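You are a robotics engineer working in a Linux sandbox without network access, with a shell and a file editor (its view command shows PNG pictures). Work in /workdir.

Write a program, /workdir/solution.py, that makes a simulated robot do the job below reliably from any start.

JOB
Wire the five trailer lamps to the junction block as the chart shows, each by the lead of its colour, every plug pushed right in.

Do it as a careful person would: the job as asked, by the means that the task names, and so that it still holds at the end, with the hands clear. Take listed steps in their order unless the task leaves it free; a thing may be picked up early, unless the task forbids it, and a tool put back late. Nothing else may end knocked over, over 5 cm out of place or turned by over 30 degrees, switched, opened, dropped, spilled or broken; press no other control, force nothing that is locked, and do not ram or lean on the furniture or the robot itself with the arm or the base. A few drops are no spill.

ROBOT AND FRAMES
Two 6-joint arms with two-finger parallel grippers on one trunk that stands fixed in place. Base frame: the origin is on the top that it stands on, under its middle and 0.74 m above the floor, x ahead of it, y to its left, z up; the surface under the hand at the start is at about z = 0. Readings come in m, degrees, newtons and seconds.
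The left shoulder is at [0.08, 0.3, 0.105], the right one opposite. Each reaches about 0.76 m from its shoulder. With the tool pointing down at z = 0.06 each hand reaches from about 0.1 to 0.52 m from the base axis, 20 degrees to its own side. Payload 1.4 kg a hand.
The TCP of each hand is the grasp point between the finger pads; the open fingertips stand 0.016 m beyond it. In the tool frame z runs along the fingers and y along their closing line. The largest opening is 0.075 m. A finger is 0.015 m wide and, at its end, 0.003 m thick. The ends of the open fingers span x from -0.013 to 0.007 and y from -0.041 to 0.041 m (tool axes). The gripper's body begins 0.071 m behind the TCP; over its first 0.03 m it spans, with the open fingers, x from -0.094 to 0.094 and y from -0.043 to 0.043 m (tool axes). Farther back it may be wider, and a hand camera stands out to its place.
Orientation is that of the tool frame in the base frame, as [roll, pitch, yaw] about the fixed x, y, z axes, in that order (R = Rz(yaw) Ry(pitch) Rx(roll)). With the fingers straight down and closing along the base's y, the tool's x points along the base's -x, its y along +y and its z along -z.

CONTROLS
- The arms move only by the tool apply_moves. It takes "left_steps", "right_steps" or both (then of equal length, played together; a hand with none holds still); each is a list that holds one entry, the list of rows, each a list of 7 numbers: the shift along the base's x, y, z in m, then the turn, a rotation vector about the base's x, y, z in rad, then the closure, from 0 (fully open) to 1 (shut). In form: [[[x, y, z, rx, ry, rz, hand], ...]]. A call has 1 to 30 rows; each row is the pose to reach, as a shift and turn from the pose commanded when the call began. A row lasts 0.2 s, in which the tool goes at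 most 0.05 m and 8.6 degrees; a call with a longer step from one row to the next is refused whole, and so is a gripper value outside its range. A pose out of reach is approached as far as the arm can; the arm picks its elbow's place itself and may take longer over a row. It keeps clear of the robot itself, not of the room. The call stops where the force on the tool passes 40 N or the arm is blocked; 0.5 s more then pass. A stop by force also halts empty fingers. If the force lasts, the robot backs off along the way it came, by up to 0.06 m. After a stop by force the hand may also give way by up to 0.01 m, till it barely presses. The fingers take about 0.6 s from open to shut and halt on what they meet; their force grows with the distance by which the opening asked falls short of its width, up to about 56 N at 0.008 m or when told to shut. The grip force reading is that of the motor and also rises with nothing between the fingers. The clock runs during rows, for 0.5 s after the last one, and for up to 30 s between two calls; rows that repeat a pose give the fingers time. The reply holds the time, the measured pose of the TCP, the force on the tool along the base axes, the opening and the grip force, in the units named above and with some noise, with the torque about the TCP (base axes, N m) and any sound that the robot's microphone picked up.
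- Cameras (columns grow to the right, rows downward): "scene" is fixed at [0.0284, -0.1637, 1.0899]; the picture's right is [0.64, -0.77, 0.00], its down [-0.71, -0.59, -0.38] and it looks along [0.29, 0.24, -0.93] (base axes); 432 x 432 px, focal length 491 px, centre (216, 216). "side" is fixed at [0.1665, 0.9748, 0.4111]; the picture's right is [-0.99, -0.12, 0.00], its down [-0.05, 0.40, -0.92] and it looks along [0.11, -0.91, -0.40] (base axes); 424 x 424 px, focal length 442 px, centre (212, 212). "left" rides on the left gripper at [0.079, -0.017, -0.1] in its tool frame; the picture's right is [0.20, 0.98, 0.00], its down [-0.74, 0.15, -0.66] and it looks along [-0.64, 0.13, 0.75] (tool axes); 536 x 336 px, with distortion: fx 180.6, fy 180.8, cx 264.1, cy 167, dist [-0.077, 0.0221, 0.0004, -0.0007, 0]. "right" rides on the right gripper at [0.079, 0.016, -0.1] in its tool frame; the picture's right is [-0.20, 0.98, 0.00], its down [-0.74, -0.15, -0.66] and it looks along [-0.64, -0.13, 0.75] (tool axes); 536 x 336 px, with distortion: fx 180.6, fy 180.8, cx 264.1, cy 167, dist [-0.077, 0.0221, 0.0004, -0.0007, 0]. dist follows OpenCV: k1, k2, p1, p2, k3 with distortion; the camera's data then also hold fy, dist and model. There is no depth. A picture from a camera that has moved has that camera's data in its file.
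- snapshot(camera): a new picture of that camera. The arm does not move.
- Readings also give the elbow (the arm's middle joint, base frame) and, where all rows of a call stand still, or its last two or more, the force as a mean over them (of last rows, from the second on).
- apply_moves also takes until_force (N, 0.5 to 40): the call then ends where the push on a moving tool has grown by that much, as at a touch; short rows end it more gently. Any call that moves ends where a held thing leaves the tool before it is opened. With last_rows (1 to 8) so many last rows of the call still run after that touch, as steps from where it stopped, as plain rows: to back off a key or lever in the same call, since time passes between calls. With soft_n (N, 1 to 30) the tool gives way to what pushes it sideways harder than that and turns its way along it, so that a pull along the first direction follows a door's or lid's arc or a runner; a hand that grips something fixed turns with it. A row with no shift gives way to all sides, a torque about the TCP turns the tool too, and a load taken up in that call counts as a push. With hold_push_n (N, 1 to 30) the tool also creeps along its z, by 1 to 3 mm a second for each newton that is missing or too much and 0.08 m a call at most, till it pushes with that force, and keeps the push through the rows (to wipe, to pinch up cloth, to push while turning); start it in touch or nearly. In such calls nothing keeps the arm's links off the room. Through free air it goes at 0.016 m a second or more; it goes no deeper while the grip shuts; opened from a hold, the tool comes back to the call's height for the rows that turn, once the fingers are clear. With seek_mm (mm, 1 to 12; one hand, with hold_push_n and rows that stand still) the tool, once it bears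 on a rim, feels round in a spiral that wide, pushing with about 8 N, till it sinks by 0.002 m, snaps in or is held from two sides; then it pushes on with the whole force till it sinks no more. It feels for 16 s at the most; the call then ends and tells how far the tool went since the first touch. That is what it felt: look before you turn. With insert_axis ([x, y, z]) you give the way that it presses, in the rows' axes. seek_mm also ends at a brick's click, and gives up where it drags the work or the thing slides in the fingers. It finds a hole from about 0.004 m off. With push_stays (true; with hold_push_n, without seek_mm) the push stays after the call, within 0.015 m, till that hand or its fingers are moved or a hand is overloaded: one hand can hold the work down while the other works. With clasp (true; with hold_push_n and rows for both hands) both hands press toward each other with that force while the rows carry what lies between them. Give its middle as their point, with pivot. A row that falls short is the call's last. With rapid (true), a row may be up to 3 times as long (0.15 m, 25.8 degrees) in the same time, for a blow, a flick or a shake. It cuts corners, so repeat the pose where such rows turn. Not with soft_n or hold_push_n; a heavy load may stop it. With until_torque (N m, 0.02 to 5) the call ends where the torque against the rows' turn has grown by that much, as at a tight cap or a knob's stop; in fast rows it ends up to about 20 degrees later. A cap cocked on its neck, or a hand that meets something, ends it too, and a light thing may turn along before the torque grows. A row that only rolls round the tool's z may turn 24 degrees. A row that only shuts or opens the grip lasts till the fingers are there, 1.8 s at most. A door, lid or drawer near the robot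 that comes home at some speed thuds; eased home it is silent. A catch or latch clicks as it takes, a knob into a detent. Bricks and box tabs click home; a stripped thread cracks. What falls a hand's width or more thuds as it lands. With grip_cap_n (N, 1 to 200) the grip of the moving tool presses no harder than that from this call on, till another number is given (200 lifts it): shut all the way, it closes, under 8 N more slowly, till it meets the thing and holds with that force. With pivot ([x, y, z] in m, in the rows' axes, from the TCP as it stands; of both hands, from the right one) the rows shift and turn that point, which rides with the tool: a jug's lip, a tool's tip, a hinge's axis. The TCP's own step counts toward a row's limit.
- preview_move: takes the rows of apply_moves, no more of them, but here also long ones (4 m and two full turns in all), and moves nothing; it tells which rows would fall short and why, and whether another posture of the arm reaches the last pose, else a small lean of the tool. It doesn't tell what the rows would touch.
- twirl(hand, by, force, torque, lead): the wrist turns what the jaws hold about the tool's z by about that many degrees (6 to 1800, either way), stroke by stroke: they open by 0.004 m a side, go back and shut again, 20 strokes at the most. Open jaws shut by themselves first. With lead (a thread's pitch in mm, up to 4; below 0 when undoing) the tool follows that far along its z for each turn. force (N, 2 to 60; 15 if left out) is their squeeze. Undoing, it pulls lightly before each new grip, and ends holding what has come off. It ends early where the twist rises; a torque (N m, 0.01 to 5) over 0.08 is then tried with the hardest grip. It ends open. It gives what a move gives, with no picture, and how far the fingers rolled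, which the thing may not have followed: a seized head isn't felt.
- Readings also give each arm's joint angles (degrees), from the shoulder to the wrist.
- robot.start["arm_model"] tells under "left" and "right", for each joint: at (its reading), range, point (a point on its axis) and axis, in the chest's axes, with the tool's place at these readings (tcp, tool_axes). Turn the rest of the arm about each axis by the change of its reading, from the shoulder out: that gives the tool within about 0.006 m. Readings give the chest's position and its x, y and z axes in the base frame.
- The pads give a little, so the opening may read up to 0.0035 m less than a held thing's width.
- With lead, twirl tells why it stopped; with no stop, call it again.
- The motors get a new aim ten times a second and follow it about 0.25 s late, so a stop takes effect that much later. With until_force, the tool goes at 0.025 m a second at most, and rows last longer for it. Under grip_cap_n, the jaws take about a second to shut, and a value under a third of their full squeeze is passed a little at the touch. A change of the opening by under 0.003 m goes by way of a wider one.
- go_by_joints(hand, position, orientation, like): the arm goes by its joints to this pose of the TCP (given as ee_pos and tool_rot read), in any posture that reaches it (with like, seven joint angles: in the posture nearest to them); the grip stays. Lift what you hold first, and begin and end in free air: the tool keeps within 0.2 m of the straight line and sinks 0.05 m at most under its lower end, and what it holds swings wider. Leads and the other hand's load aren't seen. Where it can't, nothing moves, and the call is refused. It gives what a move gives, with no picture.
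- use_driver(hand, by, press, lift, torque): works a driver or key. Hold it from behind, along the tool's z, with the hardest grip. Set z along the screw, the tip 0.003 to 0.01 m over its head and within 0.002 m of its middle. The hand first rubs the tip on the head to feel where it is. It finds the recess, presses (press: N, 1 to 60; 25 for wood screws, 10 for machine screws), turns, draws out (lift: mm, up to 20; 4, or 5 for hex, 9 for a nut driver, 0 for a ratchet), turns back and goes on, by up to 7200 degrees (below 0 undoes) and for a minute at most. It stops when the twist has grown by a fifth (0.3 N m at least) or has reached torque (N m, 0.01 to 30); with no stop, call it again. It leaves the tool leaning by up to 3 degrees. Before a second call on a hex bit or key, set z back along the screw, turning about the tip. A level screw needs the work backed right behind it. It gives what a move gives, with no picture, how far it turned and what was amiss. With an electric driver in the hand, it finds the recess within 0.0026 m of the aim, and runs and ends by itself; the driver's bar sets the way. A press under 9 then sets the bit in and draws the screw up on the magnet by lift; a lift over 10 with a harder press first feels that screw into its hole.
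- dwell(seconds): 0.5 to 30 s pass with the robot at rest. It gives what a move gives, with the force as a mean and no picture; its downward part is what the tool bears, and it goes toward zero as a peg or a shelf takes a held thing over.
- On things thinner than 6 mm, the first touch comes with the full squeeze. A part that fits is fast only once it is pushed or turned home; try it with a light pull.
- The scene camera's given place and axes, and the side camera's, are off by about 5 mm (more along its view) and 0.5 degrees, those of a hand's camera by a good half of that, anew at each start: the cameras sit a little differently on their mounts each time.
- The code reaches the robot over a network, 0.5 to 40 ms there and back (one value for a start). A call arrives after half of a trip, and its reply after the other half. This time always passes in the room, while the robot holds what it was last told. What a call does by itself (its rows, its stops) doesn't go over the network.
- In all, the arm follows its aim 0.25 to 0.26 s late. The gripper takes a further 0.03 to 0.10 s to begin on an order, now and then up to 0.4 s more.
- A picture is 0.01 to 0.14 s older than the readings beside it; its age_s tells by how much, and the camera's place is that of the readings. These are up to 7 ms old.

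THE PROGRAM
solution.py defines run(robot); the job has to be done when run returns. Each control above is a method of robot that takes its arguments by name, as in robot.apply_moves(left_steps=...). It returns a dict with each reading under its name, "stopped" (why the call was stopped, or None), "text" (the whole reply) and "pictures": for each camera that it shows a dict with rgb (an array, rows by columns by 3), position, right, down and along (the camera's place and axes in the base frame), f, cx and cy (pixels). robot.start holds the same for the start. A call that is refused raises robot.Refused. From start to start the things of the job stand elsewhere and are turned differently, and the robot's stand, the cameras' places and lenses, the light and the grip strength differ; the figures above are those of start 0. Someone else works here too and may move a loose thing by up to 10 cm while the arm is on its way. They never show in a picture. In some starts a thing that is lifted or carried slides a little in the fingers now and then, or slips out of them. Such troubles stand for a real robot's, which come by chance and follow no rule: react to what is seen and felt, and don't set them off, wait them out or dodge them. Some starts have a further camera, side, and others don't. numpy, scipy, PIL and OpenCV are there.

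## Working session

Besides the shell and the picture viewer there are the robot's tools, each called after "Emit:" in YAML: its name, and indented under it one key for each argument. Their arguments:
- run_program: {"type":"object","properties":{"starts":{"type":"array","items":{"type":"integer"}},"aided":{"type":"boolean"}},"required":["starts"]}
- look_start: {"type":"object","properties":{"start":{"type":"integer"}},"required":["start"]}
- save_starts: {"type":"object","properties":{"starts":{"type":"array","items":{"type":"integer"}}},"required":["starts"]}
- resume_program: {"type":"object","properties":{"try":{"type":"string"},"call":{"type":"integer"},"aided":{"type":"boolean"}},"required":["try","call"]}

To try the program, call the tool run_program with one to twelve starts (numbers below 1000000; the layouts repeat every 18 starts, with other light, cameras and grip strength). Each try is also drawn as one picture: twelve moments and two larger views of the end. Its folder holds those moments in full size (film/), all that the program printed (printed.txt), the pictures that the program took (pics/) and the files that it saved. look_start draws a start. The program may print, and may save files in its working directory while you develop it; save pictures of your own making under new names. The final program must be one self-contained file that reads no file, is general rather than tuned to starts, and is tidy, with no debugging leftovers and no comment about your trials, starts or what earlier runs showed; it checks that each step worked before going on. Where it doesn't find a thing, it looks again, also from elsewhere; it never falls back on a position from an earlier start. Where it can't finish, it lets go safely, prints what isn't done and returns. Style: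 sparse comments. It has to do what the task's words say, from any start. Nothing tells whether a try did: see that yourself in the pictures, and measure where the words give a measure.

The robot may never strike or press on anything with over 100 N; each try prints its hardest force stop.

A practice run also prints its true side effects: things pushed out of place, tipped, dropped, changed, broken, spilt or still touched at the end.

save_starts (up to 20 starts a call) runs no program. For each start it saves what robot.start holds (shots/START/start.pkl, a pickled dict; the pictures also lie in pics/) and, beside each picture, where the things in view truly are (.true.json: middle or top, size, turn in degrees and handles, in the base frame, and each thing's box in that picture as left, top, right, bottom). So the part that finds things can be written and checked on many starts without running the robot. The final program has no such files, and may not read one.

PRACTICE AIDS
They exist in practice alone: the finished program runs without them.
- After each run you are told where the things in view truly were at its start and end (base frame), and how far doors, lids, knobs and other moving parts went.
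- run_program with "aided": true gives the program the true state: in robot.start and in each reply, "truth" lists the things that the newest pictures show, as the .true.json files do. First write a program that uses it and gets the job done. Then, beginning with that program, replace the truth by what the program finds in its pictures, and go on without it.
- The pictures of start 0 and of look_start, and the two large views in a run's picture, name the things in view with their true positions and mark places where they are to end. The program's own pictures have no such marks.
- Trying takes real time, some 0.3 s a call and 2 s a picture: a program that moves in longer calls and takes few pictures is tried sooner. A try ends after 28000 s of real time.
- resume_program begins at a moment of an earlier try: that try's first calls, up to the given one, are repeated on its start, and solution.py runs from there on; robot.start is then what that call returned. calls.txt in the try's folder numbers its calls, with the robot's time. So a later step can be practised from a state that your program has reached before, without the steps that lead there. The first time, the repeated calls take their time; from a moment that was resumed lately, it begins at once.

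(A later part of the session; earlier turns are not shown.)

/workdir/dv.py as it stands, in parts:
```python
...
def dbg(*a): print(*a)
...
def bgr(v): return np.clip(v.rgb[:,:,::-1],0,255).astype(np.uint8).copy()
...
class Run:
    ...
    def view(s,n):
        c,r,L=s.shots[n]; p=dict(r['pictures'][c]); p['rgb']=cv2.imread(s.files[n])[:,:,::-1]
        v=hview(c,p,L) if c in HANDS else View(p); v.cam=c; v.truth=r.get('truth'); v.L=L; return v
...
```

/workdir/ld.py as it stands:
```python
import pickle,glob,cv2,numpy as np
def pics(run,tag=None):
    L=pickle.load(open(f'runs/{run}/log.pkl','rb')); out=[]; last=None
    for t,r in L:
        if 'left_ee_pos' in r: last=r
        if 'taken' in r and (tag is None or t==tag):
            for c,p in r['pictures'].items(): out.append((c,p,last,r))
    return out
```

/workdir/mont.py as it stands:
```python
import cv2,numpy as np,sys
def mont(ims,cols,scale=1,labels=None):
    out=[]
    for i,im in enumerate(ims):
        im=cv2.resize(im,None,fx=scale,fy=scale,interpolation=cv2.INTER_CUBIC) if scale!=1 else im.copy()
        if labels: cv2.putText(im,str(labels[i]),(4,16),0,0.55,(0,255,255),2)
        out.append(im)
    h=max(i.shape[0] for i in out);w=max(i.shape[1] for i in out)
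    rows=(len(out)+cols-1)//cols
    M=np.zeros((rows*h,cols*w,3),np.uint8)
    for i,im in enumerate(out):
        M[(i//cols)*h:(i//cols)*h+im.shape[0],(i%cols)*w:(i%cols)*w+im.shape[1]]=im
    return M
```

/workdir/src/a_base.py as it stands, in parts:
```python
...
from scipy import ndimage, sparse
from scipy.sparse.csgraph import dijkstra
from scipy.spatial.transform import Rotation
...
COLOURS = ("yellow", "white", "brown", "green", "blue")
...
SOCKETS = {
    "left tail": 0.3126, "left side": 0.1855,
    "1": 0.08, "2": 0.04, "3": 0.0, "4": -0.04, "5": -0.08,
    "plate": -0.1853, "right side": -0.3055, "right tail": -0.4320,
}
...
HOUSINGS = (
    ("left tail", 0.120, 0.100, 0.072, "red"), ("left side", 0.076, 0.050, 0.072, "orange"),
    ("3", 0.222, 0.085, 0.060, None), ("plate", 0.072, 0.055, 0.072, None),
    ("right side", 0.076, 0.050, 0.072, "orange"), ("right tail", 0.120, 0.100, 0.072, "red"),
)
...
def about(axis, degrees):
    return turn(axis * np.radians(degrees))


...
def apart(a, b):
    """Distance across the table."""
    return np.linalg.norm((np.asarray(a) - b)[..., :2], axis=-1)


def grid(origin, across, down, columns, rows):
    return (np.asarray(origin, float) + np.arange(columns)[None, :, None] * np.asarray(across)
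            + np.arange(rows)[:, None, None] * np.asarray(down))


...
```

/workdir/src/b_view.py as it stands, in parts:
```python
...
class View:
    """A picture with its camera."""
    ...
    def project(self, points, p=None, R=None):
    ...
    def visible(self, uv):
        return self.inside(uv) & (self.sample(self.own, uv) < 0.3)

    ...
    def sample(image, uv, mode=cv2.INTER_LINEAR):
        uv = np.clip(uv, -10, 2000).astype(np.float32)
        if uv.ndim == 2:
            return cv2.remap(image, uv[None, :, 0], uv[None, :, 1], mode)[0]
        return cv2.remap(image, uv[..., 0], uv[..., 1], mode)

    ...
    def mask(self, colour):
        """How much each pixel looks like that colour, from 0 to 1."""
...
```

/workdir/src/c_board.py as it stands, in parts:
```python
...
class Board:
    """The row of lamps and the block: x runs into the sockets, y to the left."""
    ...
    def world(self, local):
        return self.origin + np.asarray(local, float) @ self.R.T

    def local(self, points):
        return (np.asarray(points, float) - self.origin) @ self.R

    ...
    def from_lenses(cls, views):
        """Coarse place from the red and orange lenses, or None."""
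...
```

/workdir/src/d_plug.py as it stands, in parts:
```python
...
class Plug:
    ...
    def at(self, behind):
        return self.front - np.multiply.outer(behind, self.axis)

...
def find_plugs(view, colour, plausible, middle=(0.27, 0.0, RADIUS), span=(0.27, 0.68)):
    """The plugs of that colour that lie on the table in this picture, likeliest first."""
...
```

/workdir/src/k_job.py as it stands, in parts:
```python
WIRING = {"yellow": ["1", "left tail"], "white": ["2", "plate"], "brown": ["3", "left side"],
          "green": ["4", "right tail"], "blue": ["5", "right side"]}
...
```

```bash
cd /workdir; cat src/k_job.py; cat t9.py; cat t17.py; ls runs shots shots/0 shots/0/pics
```

```text
WIRING = {"yellow": ["1", "left tail"], "white": ["2", "plate"], "brown": ["3", "left side"],
          "green": ["4", "right tail"], "blue": ["5", "right side"]}
PARK = {hand: (np.array([0.2, 0.4 * SIDE[hand], 0.15]), attitude(0, 3)) for hand in HANDS}
# Offsets (left, up) tried in turn when the pin doesn't find its socket.
SEARCH = ((0, 0), (0, 0.003), (0, -0.003), (0.003, 0), (-0.003, 0), (0, 0.006), (0, -0.006))


class Job:
    def __init__(self, robot):
        self.robot = robot
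        self.arms = {hand: Arm(robot, hand) for hand in HANDS}
        self.cameras = [name for name in robot.start["pictures"] if name not in HANDS]
        self.board = self.cell = self.planner = None
        self.wiring, self.plugs, self.views = {}, [], []

    def open_sockets(self):
        return {colour: [name for name in names if name not in self.board.filled] for colour, names in self.wiring.items()}

    def travel(self, arm, goal, opening=None, step=0.045):
        stations = self.cell.route(arm, goal, arm.opening if opening is None else max(opening, arm.opening))
        dbg("travel", arm.name, "NO ROUTE" if stations is None else len(stations))
        return stations is not None and arm.go(*stations, step=step, opening=opening, settle=1)

    def park(self, arm):
        if np.linalg.norm(arm.p - PARK[arm.name][0]) < 0.02:
            return
        if not self.travel(arm, PARK[arm.name], 0.03):
            arm.shift(max(0.13 - arm.p[2], 0.02) * Z)
            if not self.travel(arm, PARK[arm.name], 0.03):
                arm.go(PARK[arm.name], opening=0.03)

    def sight(self, arm, close=False):
        """A picture with its camera set right against the board, and the features that did it."""
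        view = arm.look()
        shift, tilt = arm.fix(arm.p)
        view.p, view.R = arm.p + shift + tilt @ (view.p - arm.p), tilt @ view.R
        features = self.board.locate(view, arm.p + shift, close)
        if features:
            p, R = arm.pose_in(view)
            arm.fixes.append((arm.p, p - arm.p, R @ arm.R.T))
        dbg("sight", close, [k if isinstance(k, str) else "_" + k[0] for k in features], arm.fix(arm.p)[0] * 1e3, np.degrees(turn_of(arm.fix(arm.p)[1])))
        return view, features

    def survey(self):
        self.board = Board.from_lenses([View(picture) for picture in self.robot.start["pictures"].values()])
        self.cell = Cell(self.board, self.arms)
        self.planner = Planner(self.cell)
        dbg("board", self.board.origin * 1e3, self.board.yaw)
        for arm in self.arms.values():
            first = View(self.robot.start["pictures"][arm.name])
            self.travel(arm, PARK[arm.name], 0.075)
            arm.calibrate([first, arm.look()])
        for hand, stops in (("left", (0.0, 0.14, 0.28)), ("right", (-0.08, -0.24, -0.39))):
            arm = self.arms[hand]
            for y in stops:
                pose = arm.as_read(self.board.world([-0.07, y, 0.1]), attitude(self.board.yaw, LEAN))
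                if self.travel(arm, pose):
                    view, features = self.sight(arm)
                    rings = [name for name in features if name in SOCKETS]
                    if len(rings) >= 3:
                        self.board.learn_labels(view, rings)
            self.park(arm)
        self.wiring = WIRING

    def overview(self):
        """Looks for the loose plugs with every camera."""
        self.views = [self.cell.screen(View(self.robot.snapshot(camera=name)["pictures"][name])) for name in self.cameras]
        for arm in self.arms.values():
            view = arm.look()
            self.board.locate(view, arm.p)
            self.views.append(self.cell.screen(view))
        self.gather(self.views)

    def gather(self, views):
        plugs = []
        for colour, names in self.open_sockets().items():
            if not names:
                continue
            found = [plug for view in views for plug in find_plugs(view, colour, self.cell.on_bench)]
            for plug in self.plugs:
                if plug.colour == colour:
                    plug.score *= 0.7
                    found.append(plug)
            found.sort(key=lambda p: 100 * np.linalg.norm(p.middle - p.view.p) / p.view.K[0, 0] - p.score)
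            best = [p for n, p in enumerate(found) if all(apart(p.middle, q.middle) > 0.04 for q in found[:n])]
            plugs += [p for p in best if p.score > 0.3][:len(names)]
        self.plugs = plugs
        dbg("plugs", " ".join("%s(%.0f,%.0f|%.0f|%.2f)" % (p.colour[:2], *(p.at(0.0155)[:2] * 1e3), heading(p.axis), p.score) for p in plugs))

    def refind(self, view, grasp, point, axis, reach):
        """The gripping point and direction as this close view shows them, and the plug; or None."""
        colour = grasp.plug.colour
        if not grasp.on_plug:
            point, axis, shown = on_lead(view, colour, point, axis, min(reach, 0.025))
            return (point, axis, None) if shown > 0.4 else None
        found = [p for p in find_plugs(view, colour, lambda spot, _: True, point, (reach, reach))
                 if p.score > 0.35 and p.axis @ axis > 0.5]
        if not found:
            return None
        plug = on_table(view, found[0], 0.005)
        keep("plug", front=plug.front, axis=plug.axis, colour=colour)
        dbg("refind", plug.at(0.0155) * 1e3, heading(plug.axis), found[0].score, plug.score, "true", truth(colour, plug.middle))
        return plug.at(HOLD), unit(plug.axis * [1, 1, 0]), plug

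    def pick(self, grasp):
        """Takes hold of the lead. Gives the plug in the tool's frame, or None."""
        arm, colour = self.arms[grasp.hand], grasp.plug.colour
        p, R = grasp.pose()
        hover = p - arm.fix(p)[0] + 0.08 * Z - 0.015 * toward(angles(R)[0]) * grasp.lean / LEAN
        hover = hover - 0.012 * ramp(self.board.local(p)[0], -0.07, -0.04) * self.board.R[:, 0]
        if not self.travel(arm, (hover, R), 0.03):
            return self.planner.note(grasp)
        point, axis = grasp.point - arm.fix(p)[0] * [1, 1, 0], grasp.axis
        for reach, height in ((0.05, 0.032), (0.03, 0.0)):
            view = arm.look()
            found = self.refind(view, grasp, point, axis, reach)
            if found is None:
                dbg("LOST")
                self.plugs.remove(grasp.plug)
                return self.planner.note(grasp)
            point, axis, plug = found
            free = room(view, colour, point, axis, grasp.radius)
            dbg("room", free * 1e3)
            if free.min() < grasp.radius + 0.0045 and not grasp.forced:
                dbg("CROWDED")
                self.planner.setbacks.append((colour, None, grasp.point))
                return None
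            pads = np.clip(free - 0.005, grasp.radius + 0.0015, grasp.radius + (0.005 if grasp.roll else 0.008))
            p, R = grasp.pose(point + (pads[1] - pads[0]) / 2 * np.cross(Z, axis), axis)
            if Posture(arm.name, p, R).spare < 1 or (height and not arm.go((p + height * Z, R), opening=pads.sum(), settle=1)):
                dbg("UNREACHABLE")
                return self.planner.note(grasp)
        arm.opening = pads.sum()
        arm.go((p + 0.018 * Z, R), step=0.01)
        arm.touch_down(p, R)
        if plug:
            plug = self.between_fingers(arm, plug, p[2])
            miss = (plug.at(HOLD) - arm.p - arm.R @ PAD) @ axis
            if abs(miss) > 0.0035:
                p = arm.p + miss * axis
                arm.go((arm.p + 0.005 * Z, R), (p + 0.005 * Z, R), step=0.005)
                arm.touch_down(p, R)
                plug = self.between_fingers(arm, plug, p[2])
        sink = (arm.opening / 2 - grasp.radius) * abs(np.sin(np.radians(grasp.roll)))
        arm.play([(arm.p - (sink - 0.0003) * Z, arm.R)] * 2, 0.0)
        if not (0.0108 < arm.width < 0.0136 if grasp.on_plug else 0.001 < arm.width < 0.006):
            dbg("BAD WIDTH", arm.width * 1e3)
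            self.let_go(arm)
            return self.planner.note(grasp)
        if not plug:
            return grasp.plug
        held = plug.moved(-arm.R.T @ arm.p, arm.R.T)
        level = arm.R.T @ np.cross(Z, axis)
        return Plug(colour, held.front - level * held.front[1] / level[1], held.axis - level * held.axis[1] / level[1])

    @staticmethod
    def between_fingers(arm, plug, expected):
        """The plug once more, now that the fingertips have told how high the table is."""
        drop = arm.p[2] - expected
        view = arm.look()
        ray = plug.middle - view.p
        guess = plug.moved(np.clip(drop, -0.004, 0.004) * 0.5 * ray / ray[2], np.eye(3))
        plug = on_table(view, guess, 0.0012)
        keep("plug", front=plug.front, axis=plug.axis, colour=plug.colour)
        dbg("down", drop * 1e3, "rel", about(Z, -heading(plug.axis)) @ (plug.at(HOLD) - arm.p - arm.R @ PAD) * 1e3, plug.score, "true", truth(plug.colour, plug.middle))
        return plug

    def let_go(self, arm):
        arm.grip(max(arm.width + 0.011, 0.016))
        arm.shift(0.045 * Z - 0.01 * toward(angles(arm.R)[0]), step=0.015, settle=1)

    def lift(self, arm, grasp):
        """Draws the lead back from under whatever lies across it, and raises it."""
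        back = -0.012 * grasp.axis
        arm.go((arm.p + back + 0.008 * Z, arm.R), (arm.p + 1.5 * back + 0.05 * Z, arm.R), step=0.017)
        return arm.width > grasp.radius * 0.4

    def lay_down(self, arm, grasp):
        p, R = grasp.pose(*grasp.rest)
        p = p - arm.fix(p)[0] * [1, 1, 0]
        if self.travel(arm, (p + 0.03 * Z, R), step=0.03):
            arm.touch_down(p, R)
        else:
            arm.touch_down(arm.p * [1, 1, 0] + p[2] * Z, arm.R)
        self.let_go(arm)

    def press(self, arm, held, home):
        """Slides the pin in and pushes along it. Tells whether it snapped home."""
        arm.go(home, step=0.003)
        heard = arm.reply["text"]
        posture = Posture(arm.name, *home)
        axis, at = home[1] @ held.axis, home[0] + home[1] @ held.front
        origin, reached = home, 0
        dbg("touch: short", (home[0] - arm.p) @ axis * 1e3, "off", (arm.p - home[0]) * 1e3)
        for force in (20, 28):
            if "snap" in heard:
                break
            poses = [posture.strained(f * axis, at) for f in np.linspace(reached, force, 6)[1:]]
            ran = arm.play(poses + poses[-1:], origin=origin)
            heard += arm.reply["text"]
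            dbg("push", force, "short", (home[0] - arm.p) @ axis * 1e3, "off", (arm.p - home[0]) * 1e3, np.degrees(turn_of(arm.R @ home[1].T)), "snap" in heard)
            if not ran:
                return "snap" in heard
            origin, reached = poses[-1], force
        arm.play([posture.strained(f * axis, at) for f in np.linspace(reached, 0, 6)[1:]], origin=origin)
        dbg("relaxed: short", (home[0] - arm.p) @ axis * 1e3, "off", (arm.p - home[0]) * 1e3)
        return "snap" in heard + arm.reply["text"]

    def insert(self, arm, held, name, roll):
        """Carries the held plug to that socket and pushes it home. Tells whether it is."""
        board = self.board
        R = attitude(board.yaw, LEAN, roll)
        R = turn(np.cross(R @ held.axis, board.R[:, 0])) @ R

        def pose(gap, left=0.0, up=0.0):
            return board.world([-gap, SOCKETS[name] + left, SOCKET_Z + up]) - R @ held.front, R

        aside = 0.0 if name.isdigit() else 0.036 * np.sign(0.3 * SIDE[arm.name] - board.socket(name)[1])
        if not self.travel(arm, arm.as_read(*pose(0.04, aside, 0.012)), step=0.03):
            return False
        if not self.sight(arm)[1]:
            return False
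        for left, up in SEARCH:
            for _ in range(3):
                if arm.width < 0.01:
                    return False
                arm.go(arm.as_read(*pose(PIN + 0.006, left, up)), step=0.012, settle=1)
                view, _ = self.sight(arm, close=True)
                miss = board.local(held.moved(*arm.pose_in(view)).at(-PIN)) - [0, SOCKETS[name] + left, SOCKET_Z + up]
                keep("held", front=held.front, axis=held.axis, colour=held.colour, p=view.p, R=view.R, tool=arm.pose_in(view), name=name)
                dbg("aim", miss * 1e3, "true", truth(held.colour, arm.p))
                if np.linalg.norm(miss[1:]) < 0.0012:
                    break
            if self.press(arm, held, arm.as_read(*pose(0.0, left, up))):
                return True
            arm.shift(-0.012 * board.R[:, 0], step=0.006)
        return False

    def carry_out(self, grasp):
        arm = self.arms[grasp.hand]
        dbg("GRASP", grasp.plug.colour, grasp.hand, "behind", grasp.behind, grasp.point * 1e3, heading(grasp.axis), "flip", grasp.flip, "lean", grasp.lean, "roll", grasp.roll, "->", grasp.socket or (grasp.rest[0] * 1e3, heading(grasp.rest[1])), "entry", grasp.entry, "cost", float(grasp.cost))
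        held = self.pick(grasp)
        if held:
            self.plugs = [p for p in self.plugs if p.colour != held.colour]
            if not self.lift(arm, grasp):
                dbg("SLIPPED")
            elif grasp.rest:
                self.lay_down(arm, grasp)
            else:
                keep("ref", n=arm.look() and 0, front=held.front, axis=held.axis, colour=held.colour)
                dbg("held", attitude(0, LEAN) @ held.front * 1e3, attitude(0, LEAN) @ held.axis * 57.3, "true", truth(held.colour, arm.p))
                if self.insert(arm, held, grasp.socket, grasp.entry):
                    self.let_go(arm)
                    self.board.filled[grasp.socket] = held.colour
                    self.planner.setbacks = []
                    view, _ = self.sight(arm, close=True)
                    keep("seat", colour=held.colour, p=view.p, R=view.R, name=grasp.socket)
                    dbg("HOME", grasp.socket, held.colour, "true", truth(held.colour, arm.p))
                else:
                    dbg("NOT IN")
                    grasp.rest = self.board.socket(grasp.socket) * [1, 1, 0] - 0.11 * X + RADIUS * Z, X
                    grasp.roll = grasp.entry / 2
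                    self.lay_down(arm, grasp)
        self.park(arm)

    def work(self):
        self.survey()
        for _ in range(24):
            if len(self.board.filled) == len(SOCKETS):
                break
            self.overview()
            grasp = self.planner.choose(self.plugs, self.open_sockets(), self.views)
            if grasp is None:
                dbg("NOTHING TO DO")
                break
            self.carry_out(grasp)
        keep("board", origin=self.board.origin, yaw=self.board.yaw, labels=self.board.labels)
        print("home:", len(self.board.filled))


def run(robot):
    Job(robot).work()
from dv import *
import time,sys
class Fake:
    def __init__(s,i): s.start=pickle.load(open(f'shots/{i}/start.pkl','rb'))
for i in map(int,sys.argv[1:]):
    r=Fake(i); J=Job(r); t=time.time()
    J.board=Board.from_lenses([View(p) for p in r.start['pictures'].values()]); J.cell=Cell(J.board,J.arms); J.planner=Planner(J.cell); J.wiring=WIRING
    J.views=[J.cell.screen(View(p) if c not in HANDS else hview(c,p,r.start)) for c,p in r.start['pictures'].items()]
    for h,a in J.arms.items():
        a.calibrate([View(r.start['pictures'][h])]); print('route to park',J.cell.route(a,PARK[h],0.075) is not None, J.cell.margins(h,*PARK[h]))
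        a.p,a.R=PARK[h]; a.opening=0.03
    J.gather(J.views); print('t',time.time()-t)
    ent={(h,n):J.planner.entry(h,n) for h in HANDS for n in SOCKETS}
    print({k[0][0]+':'+k[1]:(round(float(v[0]),1),v[1]) for k,v in ent.items() if v[0]<99})
    for p in J.plugs:
        names=sorted(WIRING[p.colour],key=lambda n:-SOCKETS[n]); n=names[0 if p.axis[1]>0 else 1]; t=time.time()
        g=J.planner.direct(p,n,ent) or J.planner.relay(p,n,ent,J.views)
        if g is None: print(p.colour,n,'NONE'); continue
        a=J.arms[g.hand]; q,R=g.pose(); rt=J.cell.route(a,(q+0.08*Z,R),0.03); a.p,a.R=q+0.05*Z,R
        goal=J.planner.home_pose(n,ent[g.hand,n][1]) if g.socket else g.pose(*g.rest); rt2=J.cell.route(a,(goal[0]+[-0.04*bool(g.socket),0,0.02],goal[1]),0.013); a.p,a.R=PARK[g.hand]
        print(' ',p.colour,n,p.middle[:2],g.hand,'b %.3f'%g.behind,g.flip,g.lean,g.roll,'cost %.1f'%g.cost,g.rest and (g.rest[0][:2],round(heading(g.rest[1]))),'routes',rt and len(rt),rt2 and len(rt2),'%.1fs'%(time.time()-t))
from dv import *
ims=[]
for i in (0,8,16,3):
    S=pickle.load(open(f'shots/{i}/start.pkl','rb')); T=[t for t in json.load(open(f'shots/{i}/pics/000_scene.true.json')) if 'chart' in t['name']] if 1 else 0
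    V={c:View(p) for c,p in S['pictures'].items()}; B=Board.from_lenses(V.values()); print(i,B.origin,B.yaw,T)
    row=[]
    for lean in (12,20,28):
        up=np.array([np.sin(np.radians(lean)),0,np.cos(np.radians(lean))]); g=grid(np.array([0.12,0.3,0])+0.3*up,-0.0013*Y,-0.0013*up,480,230)
        row.append(View.sample(bgr(V['scene']),V['scene'].project(B.world(g)),cv2.INTER_CUBIC))
    ims.append(np.hstack(row))
cv2.imwrite('v/a.png',np.vstack(ims))
runs:
002_start0
003_start0
003_start1
003_start13
003_start4
003_start6
003_start8
004_start0
004_start4
004_start6
005_start4
006_start0
006_start2
006_start4
006_start9

shots:
0
1
10
11
12
13
14
15
16
17
2
3
4
5
6
7
8
9

shots/0:
pics
start.pkl

shots/0/pics:
000_left.json
000_left.png
000_left.true.json
000_right.json
000_right.png
000_right.true.json
000_scene.json
000_scene.png
000_scene.true.json
000_side.json
000_side.png
000_side.true.json
```

```bash
cd /workdir; sed -i "s/json.load(open(f'shots\/{i}\/pics\/000_scene.true.json'))/json.load(open(f'shots\/{i}\/pics\/000_scene.true.json'))['things']/" t17.py; python3 t17.py
```

```text
0 [0.43 0.15 0.  ] 0 [{'name': 'wiring chart', 'centre': [0.648, 0.11, 0.133], 'size': [0.42, 0.193, 0.265], 'yaw': -92.0, 'tilt': 0, 'foot_top_z': [0.0, 0.265], 'box': [205, 5, 409, 215]}]
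8 [0.33 0.05 0.  ] 0 [{'name': 'wiring chart', 'centre': [0.543, -0.02, 0.133], 'size': [0.42, 0.193, 0.265], 'yaw': -90.0, 'tilt': 0, 'foot_top_z': [0.0, 0.265], 'box': [218, 56, 391, 211]}]
16 [0.37 0.   0.  ] 0 [{'name': 'wiring chart', 'centre': [0.604, -0.06, 0.133], 'size': [0.42, 0.193, 0.265], 'yaw': -90.0, 'tilt': 0, 'foot_top_z': [0.0, 0.265], 'box': [48, 15, 248, 201]}]
3 [0.43 0.1  0.  ] 0 [{'name': 'wiring chart', 'centre': [0.643, 0.007, 0.133], 'size': [0.42, 0.193, 0.265], 'yaw': -89.0, 'tilt': 0, 'foot_top_z': [0.0, 0.265], 'box': [45, 12, 222, 174]}]
```

View /workdir/v/a.png

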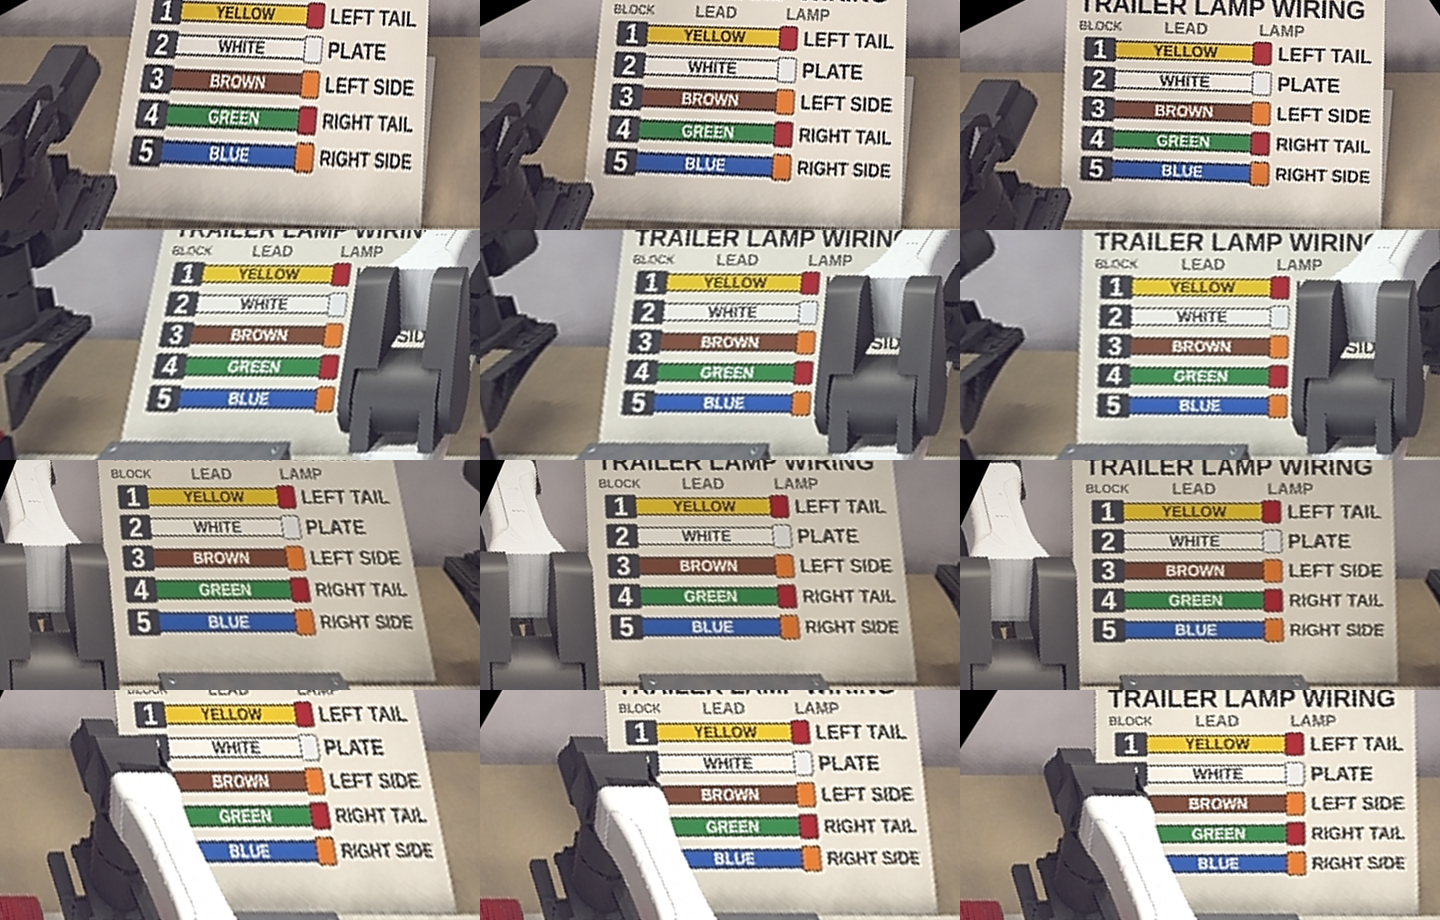

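View /workdir/shots/0/pics/000_scene.png

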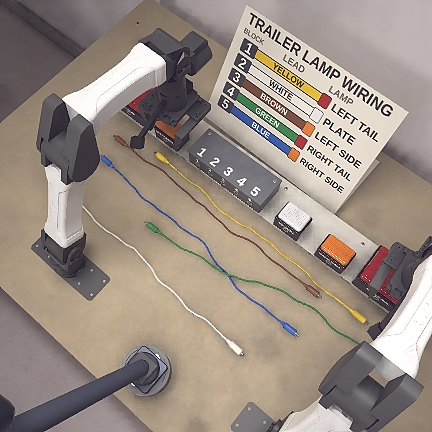

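```bash
cd /workdir; cat > src/h_chart.py <<'EOF'


def lettering(text, size):
    """That text as a blurred patch of ink that fills the given width and height."""
    image = np.zeros((60, 400), np.uint8)
    cv2.putText(image, text, (10, 45), cv2.FONT_HERSHEY_SIMPLEX, 1.2, 255, 4)
    left, top, width, height = cv2.boundingRect(image)
    patch = cv2.resize(image[top:top + height, left:left + width].astype(np.float32), size, interpolation=cv2.INTER_AREA)
    return cv2.GaussianBlur(np.pad(patch, 3), (0, 0), 1.0)


def read_chart(view, board):
    """How clearly this picture shows the chart that leans behind the block, and the sockets that it gives each colour."""
    pixel, up = 0.0013, about(Y, 29) @ Z
    uv = view.project(board.world(grid([0.12, 0.35, 0] + 0.3 * up, -pixel * Y, -pixel * up, 680, 230)))
    seen = view.visible(uv)
    grey = view.sample(view.grey, uv, cv2.INTER_CUBIC)
    ink = np.where(seen, np.clip(1 - grey / (ndimage.maximum_filter(cv2.blur(grey, (5, 5)), 31) + 1e-3), 0, 1), 0).astype(np.float32)
    shown = {colour: view.sample(view.mask(colour), uv) * seen for colour in COLOURS + ("red", "orange") if colour != "white"}

    def stacked(image, size, pitch):
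        mean = cv2.blur(image.astype(np.float32), size)
        return np.array([np.roll(mean, -round(n * pitch), 0) for n in range(5)])

    def column(pitch):
        boxes = stacked(ink * (1 - np.max(list(shown.values()), 0)), (21, 19), pitch) - np.roll(stacked(ink, (21, 3), pitch), round(pitch / 2), 1)
        bars = np.roll(stacked(np.max([shown[colour] for colour in COLOURS if colour in shown], 0), (100, 13), pitch), -round(2.9 * pitch), 2)
        score = (boxes.min(0) + bars.mean(0))[15:round(215 - 4 * pitch), 15:360]
        return score.max(), pitch, np.array(np.unravel_index(np.argmax(score), score.shape)) + 15

    score, pitch, (top, left) = max((column(pitch) for pitch in np.arange(27, 32.5, 0.75)), key=lambda found: found[0])
    first = round(left + 5.1 * pitch)
    lenses = stacked(shown["red"] + shown["orange"], (15, 19), pitch).mean(0)[top - 9:top + 10, first:first + 30]
    drop, right = np.array(np.unravel_index(np.argmax(lenses), lenses.shape)) + [-9, first]
    rows = np.round(top + pitch * np.arange(5)).astype(int)
    bars = np.array([[shown[colour][row + drop // 2 - 5:row + drop // 2 + 6, left + 25:right - 20].mean() if colour in shown else 0.2
                      for colour in COLOURS] for row in rows])
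    lamps, fits = [name for name, *_ in HOUSINGS if not name.isdigit()], np.zeros((5, 5))
    for (n, row), (k, (name, *_, lens)) in itertools.product(enumerate(rows + drop), enumerate(h for h in HOUSINGS if h[0] in lamps)):
        strip = ink[max(row - 14, 0):row + 16, right + 9:right + 128]
        sizes = itertools.product(range(52, 66, 3) if name == "plate" else range(88, 104, 2), (12, 14))
        fits[n, k] = max(cv2.matchTemplate(strip, lettering(name.upper(), size), cv2.TM_CCOEFF_NORMED).max() for size in sizes)
        fits[n, k] += 0.5 * (shown[lens][row - 5:row + 6, right - 4:right + 5].mean() if lens else 0.3)
    colours, named = (linear_sum_assignment(table, maximize=True)[1] for table in (bars, fits))
    clear = min(score, *(2 * bars[range(5), colours]), *(fits[range(5), named] - 0.4))
    dbg("chart", score, pitch, top, left, drop, right - left, bars[range(5), colours] * 10, fits[range(5), named] * 10)
    keep("chart", fits=fits, bars=bars)
    return clear, {COLOURS[colour]: [str(n + 1), lamps[lamp]] for n, (colour, lamp) in enumerate(zip(colours, named))}
EOF
sed -i 's/^from scipy.sparse.csgraph import dijkstra/from scipy.optimize import linear_sum_assignment\nfrom scipy.sparse.csgraph import dijkstra/' src/a_base.py
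cat > t17.py <<'EOF'
from dv import *
import time
def keep(tag,fits,bars): 
    global F; F=fits
for i in range(18):
    S=pickle.load(open(f'shots/{i}/start.pkl','rb'))
    V={c:View(p) for c,p in S['pictures'].items()}; B=Board.from_lenses(V.values()); t=time.time()
    import dv; dv.keep=keep
    c,w=read_chart(V['scene'],B); print(i,'%.2f'%c,w==WIRING,'margins tail %.2f side %.2f'%(F[0,0]+F[3,4]-F[0,4]-F[3,0],F[2,1]+F[4,3]-F[2,3]-F[4,1]),'%.1fs'%(time.time()-t))
EOF
python3 t17.py
```

```text
chart 1.0420232 29.25 52 171 4 167 [9.5  2.   5.7  8.39 8.35] [11.53  9.43 11.4  12.04 11.1 ]
0 0.40 True margins tail 0.31 side 0.22 1.8s
chart 1.0869482 29.25 48 183 2 168 [9.52 2.   5.55 8.15 8.7 ] [11.94  9.66 11.81 12.22 11.74]
1 0.40 True margins tail 0.32 side 0.26 1.6s
chart 1.1126542 29.25 42 158 0 169 [9.68 2.   5.68 8.28 8.48] [11.94 10.11 12.2  10.46 10.81]
2 0.40 True margins tail 0.42 side 0.40 1.3s
chart 0.56072444 29.25 56 231 0 149 [9.94 2.   4.45 7.03 8.32] [10.77 10.   10.92 11.22 11.05]
3 0.40 True margins tail 0.52 side 0.42 1.3s
chart 0.16927433 28.5 53 145 -9 145 [2.   0.   2.96 2.68 1.13] [2.53 2.74 2.94 3.4  4.3 ]
4 -0.15 False margins tail -0.05 side 0.03 1.5s
chart 0.35027757 29.25 59 187 4 157 [9.7  2.   2.27 3.08 1.85] [12.17  9.66 11.76 12.03 11.34]
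5 0.35 True margins tail 0.39 side 0.28 1.2s
chart 0.82514143 30.0 57 192 4 156 [9.98 2.   4.38 7.43 8.26] [10.44  9.8  11.66 11.66 11.2 ]
6 0.40 True margins tail 0.31 side 0.26 1.4s
chart 1.0387163 29.25 49 164 0 170 [9.9  2.   5.44 7.87 8.81] [12.06  9.83 10.37 11.01 10.47]
7 0.40 True margins tail 0.42 side 0.28 1.2s
chart 1.0283171 30.0 56 191 1 165 [9.96 2.   4.98 7.17 8.59] [8.91 3.53 6.52 7.65 7.76]
8 -0.05 False margins tail -0.19 side 0.00 1.3s
chart 0.6419604 29.25 51 207 -1 149 [9.99 2.   4.78 7.4  7.77] [11.92 10.15 11.99 12.5  12.04]
9 0.40 True margins tail 0.37 side 0.34 1.4s
chart 1.0237935 30.0 51 183 0 170 [9.9  2.   5.37 7.87 8.77] [12.05  9.88 12.22 12.42 12.42]
10 0.40 True margins tail 0.35 side 0.30 1.5s
chart 0.6234993 30.0 56 201 -2 162 [9.8  2.   5.47 8.12 7.6 ] [11.7   9.33 11.43 11.8  11.48]
11 0.40 True margins tail 0.33 side 0.25 1.3s
chart 0.41276202 28.5 56 305 -9 145 [5.93 2.   3.07 3.82 3.16] [2.57 2.45 3.51 1.85 2.02]
12 -0.22 False margins tail -0.02 side -0.10 1.5s
chart 0.24162818 30.0 43 185 2 162 [0.   2.   0.02 3.42 4.63] [11.89  9.94  5.41  1.52  4.66]
13 -0.25 True margins tail 0.24 side 0.07 1.3s
chart 0.5564353 29.25 58 208 2 149 [9.76 2.   4.03 6.79 6.36] [11.43 10.22 11.12 11.08 10.46]
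14 0.40 True margins tail 0.32 side 0.30 1.4s
chart 1.0975356 29.25 52 190 0 169 [9.58 2.   5.73 8.89 8.99] [12.12  9.98  9.78  8.91  8.58]
15 0.40 True margins tail 0.33 side 0.20 1.5s
chart 1.0551771 29.25 53 182 0 170 [9.99 2.   5.6  8.12 8.99] [12.38 10.08 12.29 12.63 12.37]
16 0.40 True margins tail 0.39 side 0.29 1.3s
chart 0.6642059 30.0 39 209 -2 154 [9.57 2.   4.83 7.63 8.43] [11.45  9.63 12.02 11.99 11.67]
17 0.40 True margins tail 0.37 side 0.32 1.7s
```

```bash
cd /workdir; cat > t18.py <<'EOF'
from dv import *
ims=[]
for i in range(18):
    S=pickle.load(open(f'shots/{i}/start.pkl','rb')); T=json.load(open(f'shots/{i}/pics/000_scene.true.json'))['things']
    if i==0: print([(t['name'],t.get('centre'),t.get('size')) for t in T if 'plug' not in t['name']])
    V={c:View(p) for c,p in S['pictures'].items()}; B=Board.from_lenses(V.values()); B1=Board.from_lenses([V['scene']])
    v=V['scene']; E=[]
    for c in COLOURS:
        for p in find_plugs(v,c,lambda s,c:B.local(s)[0]<-0.01 and s[0]>0.05)[:2]:
            ts=[np.array(t['centre']) for t in T if t['name']==c+' plug']
            if ts:
                t=min(ts,key=lambda t:apart(t,p.middle)); e=p.at(0.0155)-t
                if np.linalg.norm(e)<0.025 and t[0]>0.22: E.append(e)
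    e=np.median(E,0)*1e3
    out=[]
    for n,key,d in (('left tail lamp','left tail',.05),('junction block','3',.0425),('right tail lamp','right tail',.05)):
        ts=[t for t in T if t['name']==n]
        if ts: out.append(' %s %s'%(((B.world([d,SOCKETS[key],0])-ts[0]['centre'])*1e3-e)[:2].round(),B1 and ((B1.world([d,SOCKETS[key],0])-ts[0]['centre'])*1e3-e)[:2].round()))
    print(i,'plug err',e[:2].round(),B.yaw,B1 and B1.yaw,'|'.join(out))
    if i in (0,1,7,10,15,16):
        g=grid([0.13,0.42,0.069],-0.001*Y,-0.001*X,960,170); im=v.sample(bgr(v),v.project(B.world(g)),cv2.INTER_CUBIC)
        for name,w,d,h,l in HOUSINGS: cv2.rectangle(im,(round((0.42-SOCKETS[name]-w/2)*1e3),round(130-d*1e3)),(round((0.42-SOCKETS[name]+w/2)*1e3),130),(0,255,0),1)
        ims.append(im)
cv2.imwrite('v/a.png',np.vstack(ims))
EOF
python3 t18.py
```

```text
[('yellow lead', [0.389, 0.022, 0.003], None), ('white lead', [0.169, 0.188, 0.003], None), ('brown lead', [0.365, 0.134, 0.003], None), ('green lead', [0.298, -0.081, 0.004], None), ('blue lead', [0.281, 0.121, 0.003], None), ('wiring chart', [0.648, 0.11, 0.133], [0.42, 0.193, 0.265])]
0 plug err [4. 3.] 0 None 
1 plug err [ 8. -2.] 0 None 
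2 plug err [14. 14.] 0 None 
3 plug err [8. 7.] 0 0 
4 plug err [12. -4.] 0 0 
5 plug err [-15.   3.] -2 None 
6 plug err [-8.  8.] 0 None 
7 plug err [ 3. 10.] 0 None 
8 plug err [7. 5.] 0 0 
9 plug err [2. 3.] 0 0 
10 plug err [ 5. -5.] 0 0 
11 plug err [-1. -5.] 0 0 
12 plug err [0. 4.] 0 0 
13 plug err [ 10. -14.] 0 0 
14 plug err [-9.  6.] 0 0 
15 plug err [ 7. -0.] 0 None 
16 plug err [-5. -3.] 0 0 
17 plug err [ 11. -14.] -2 None 
```

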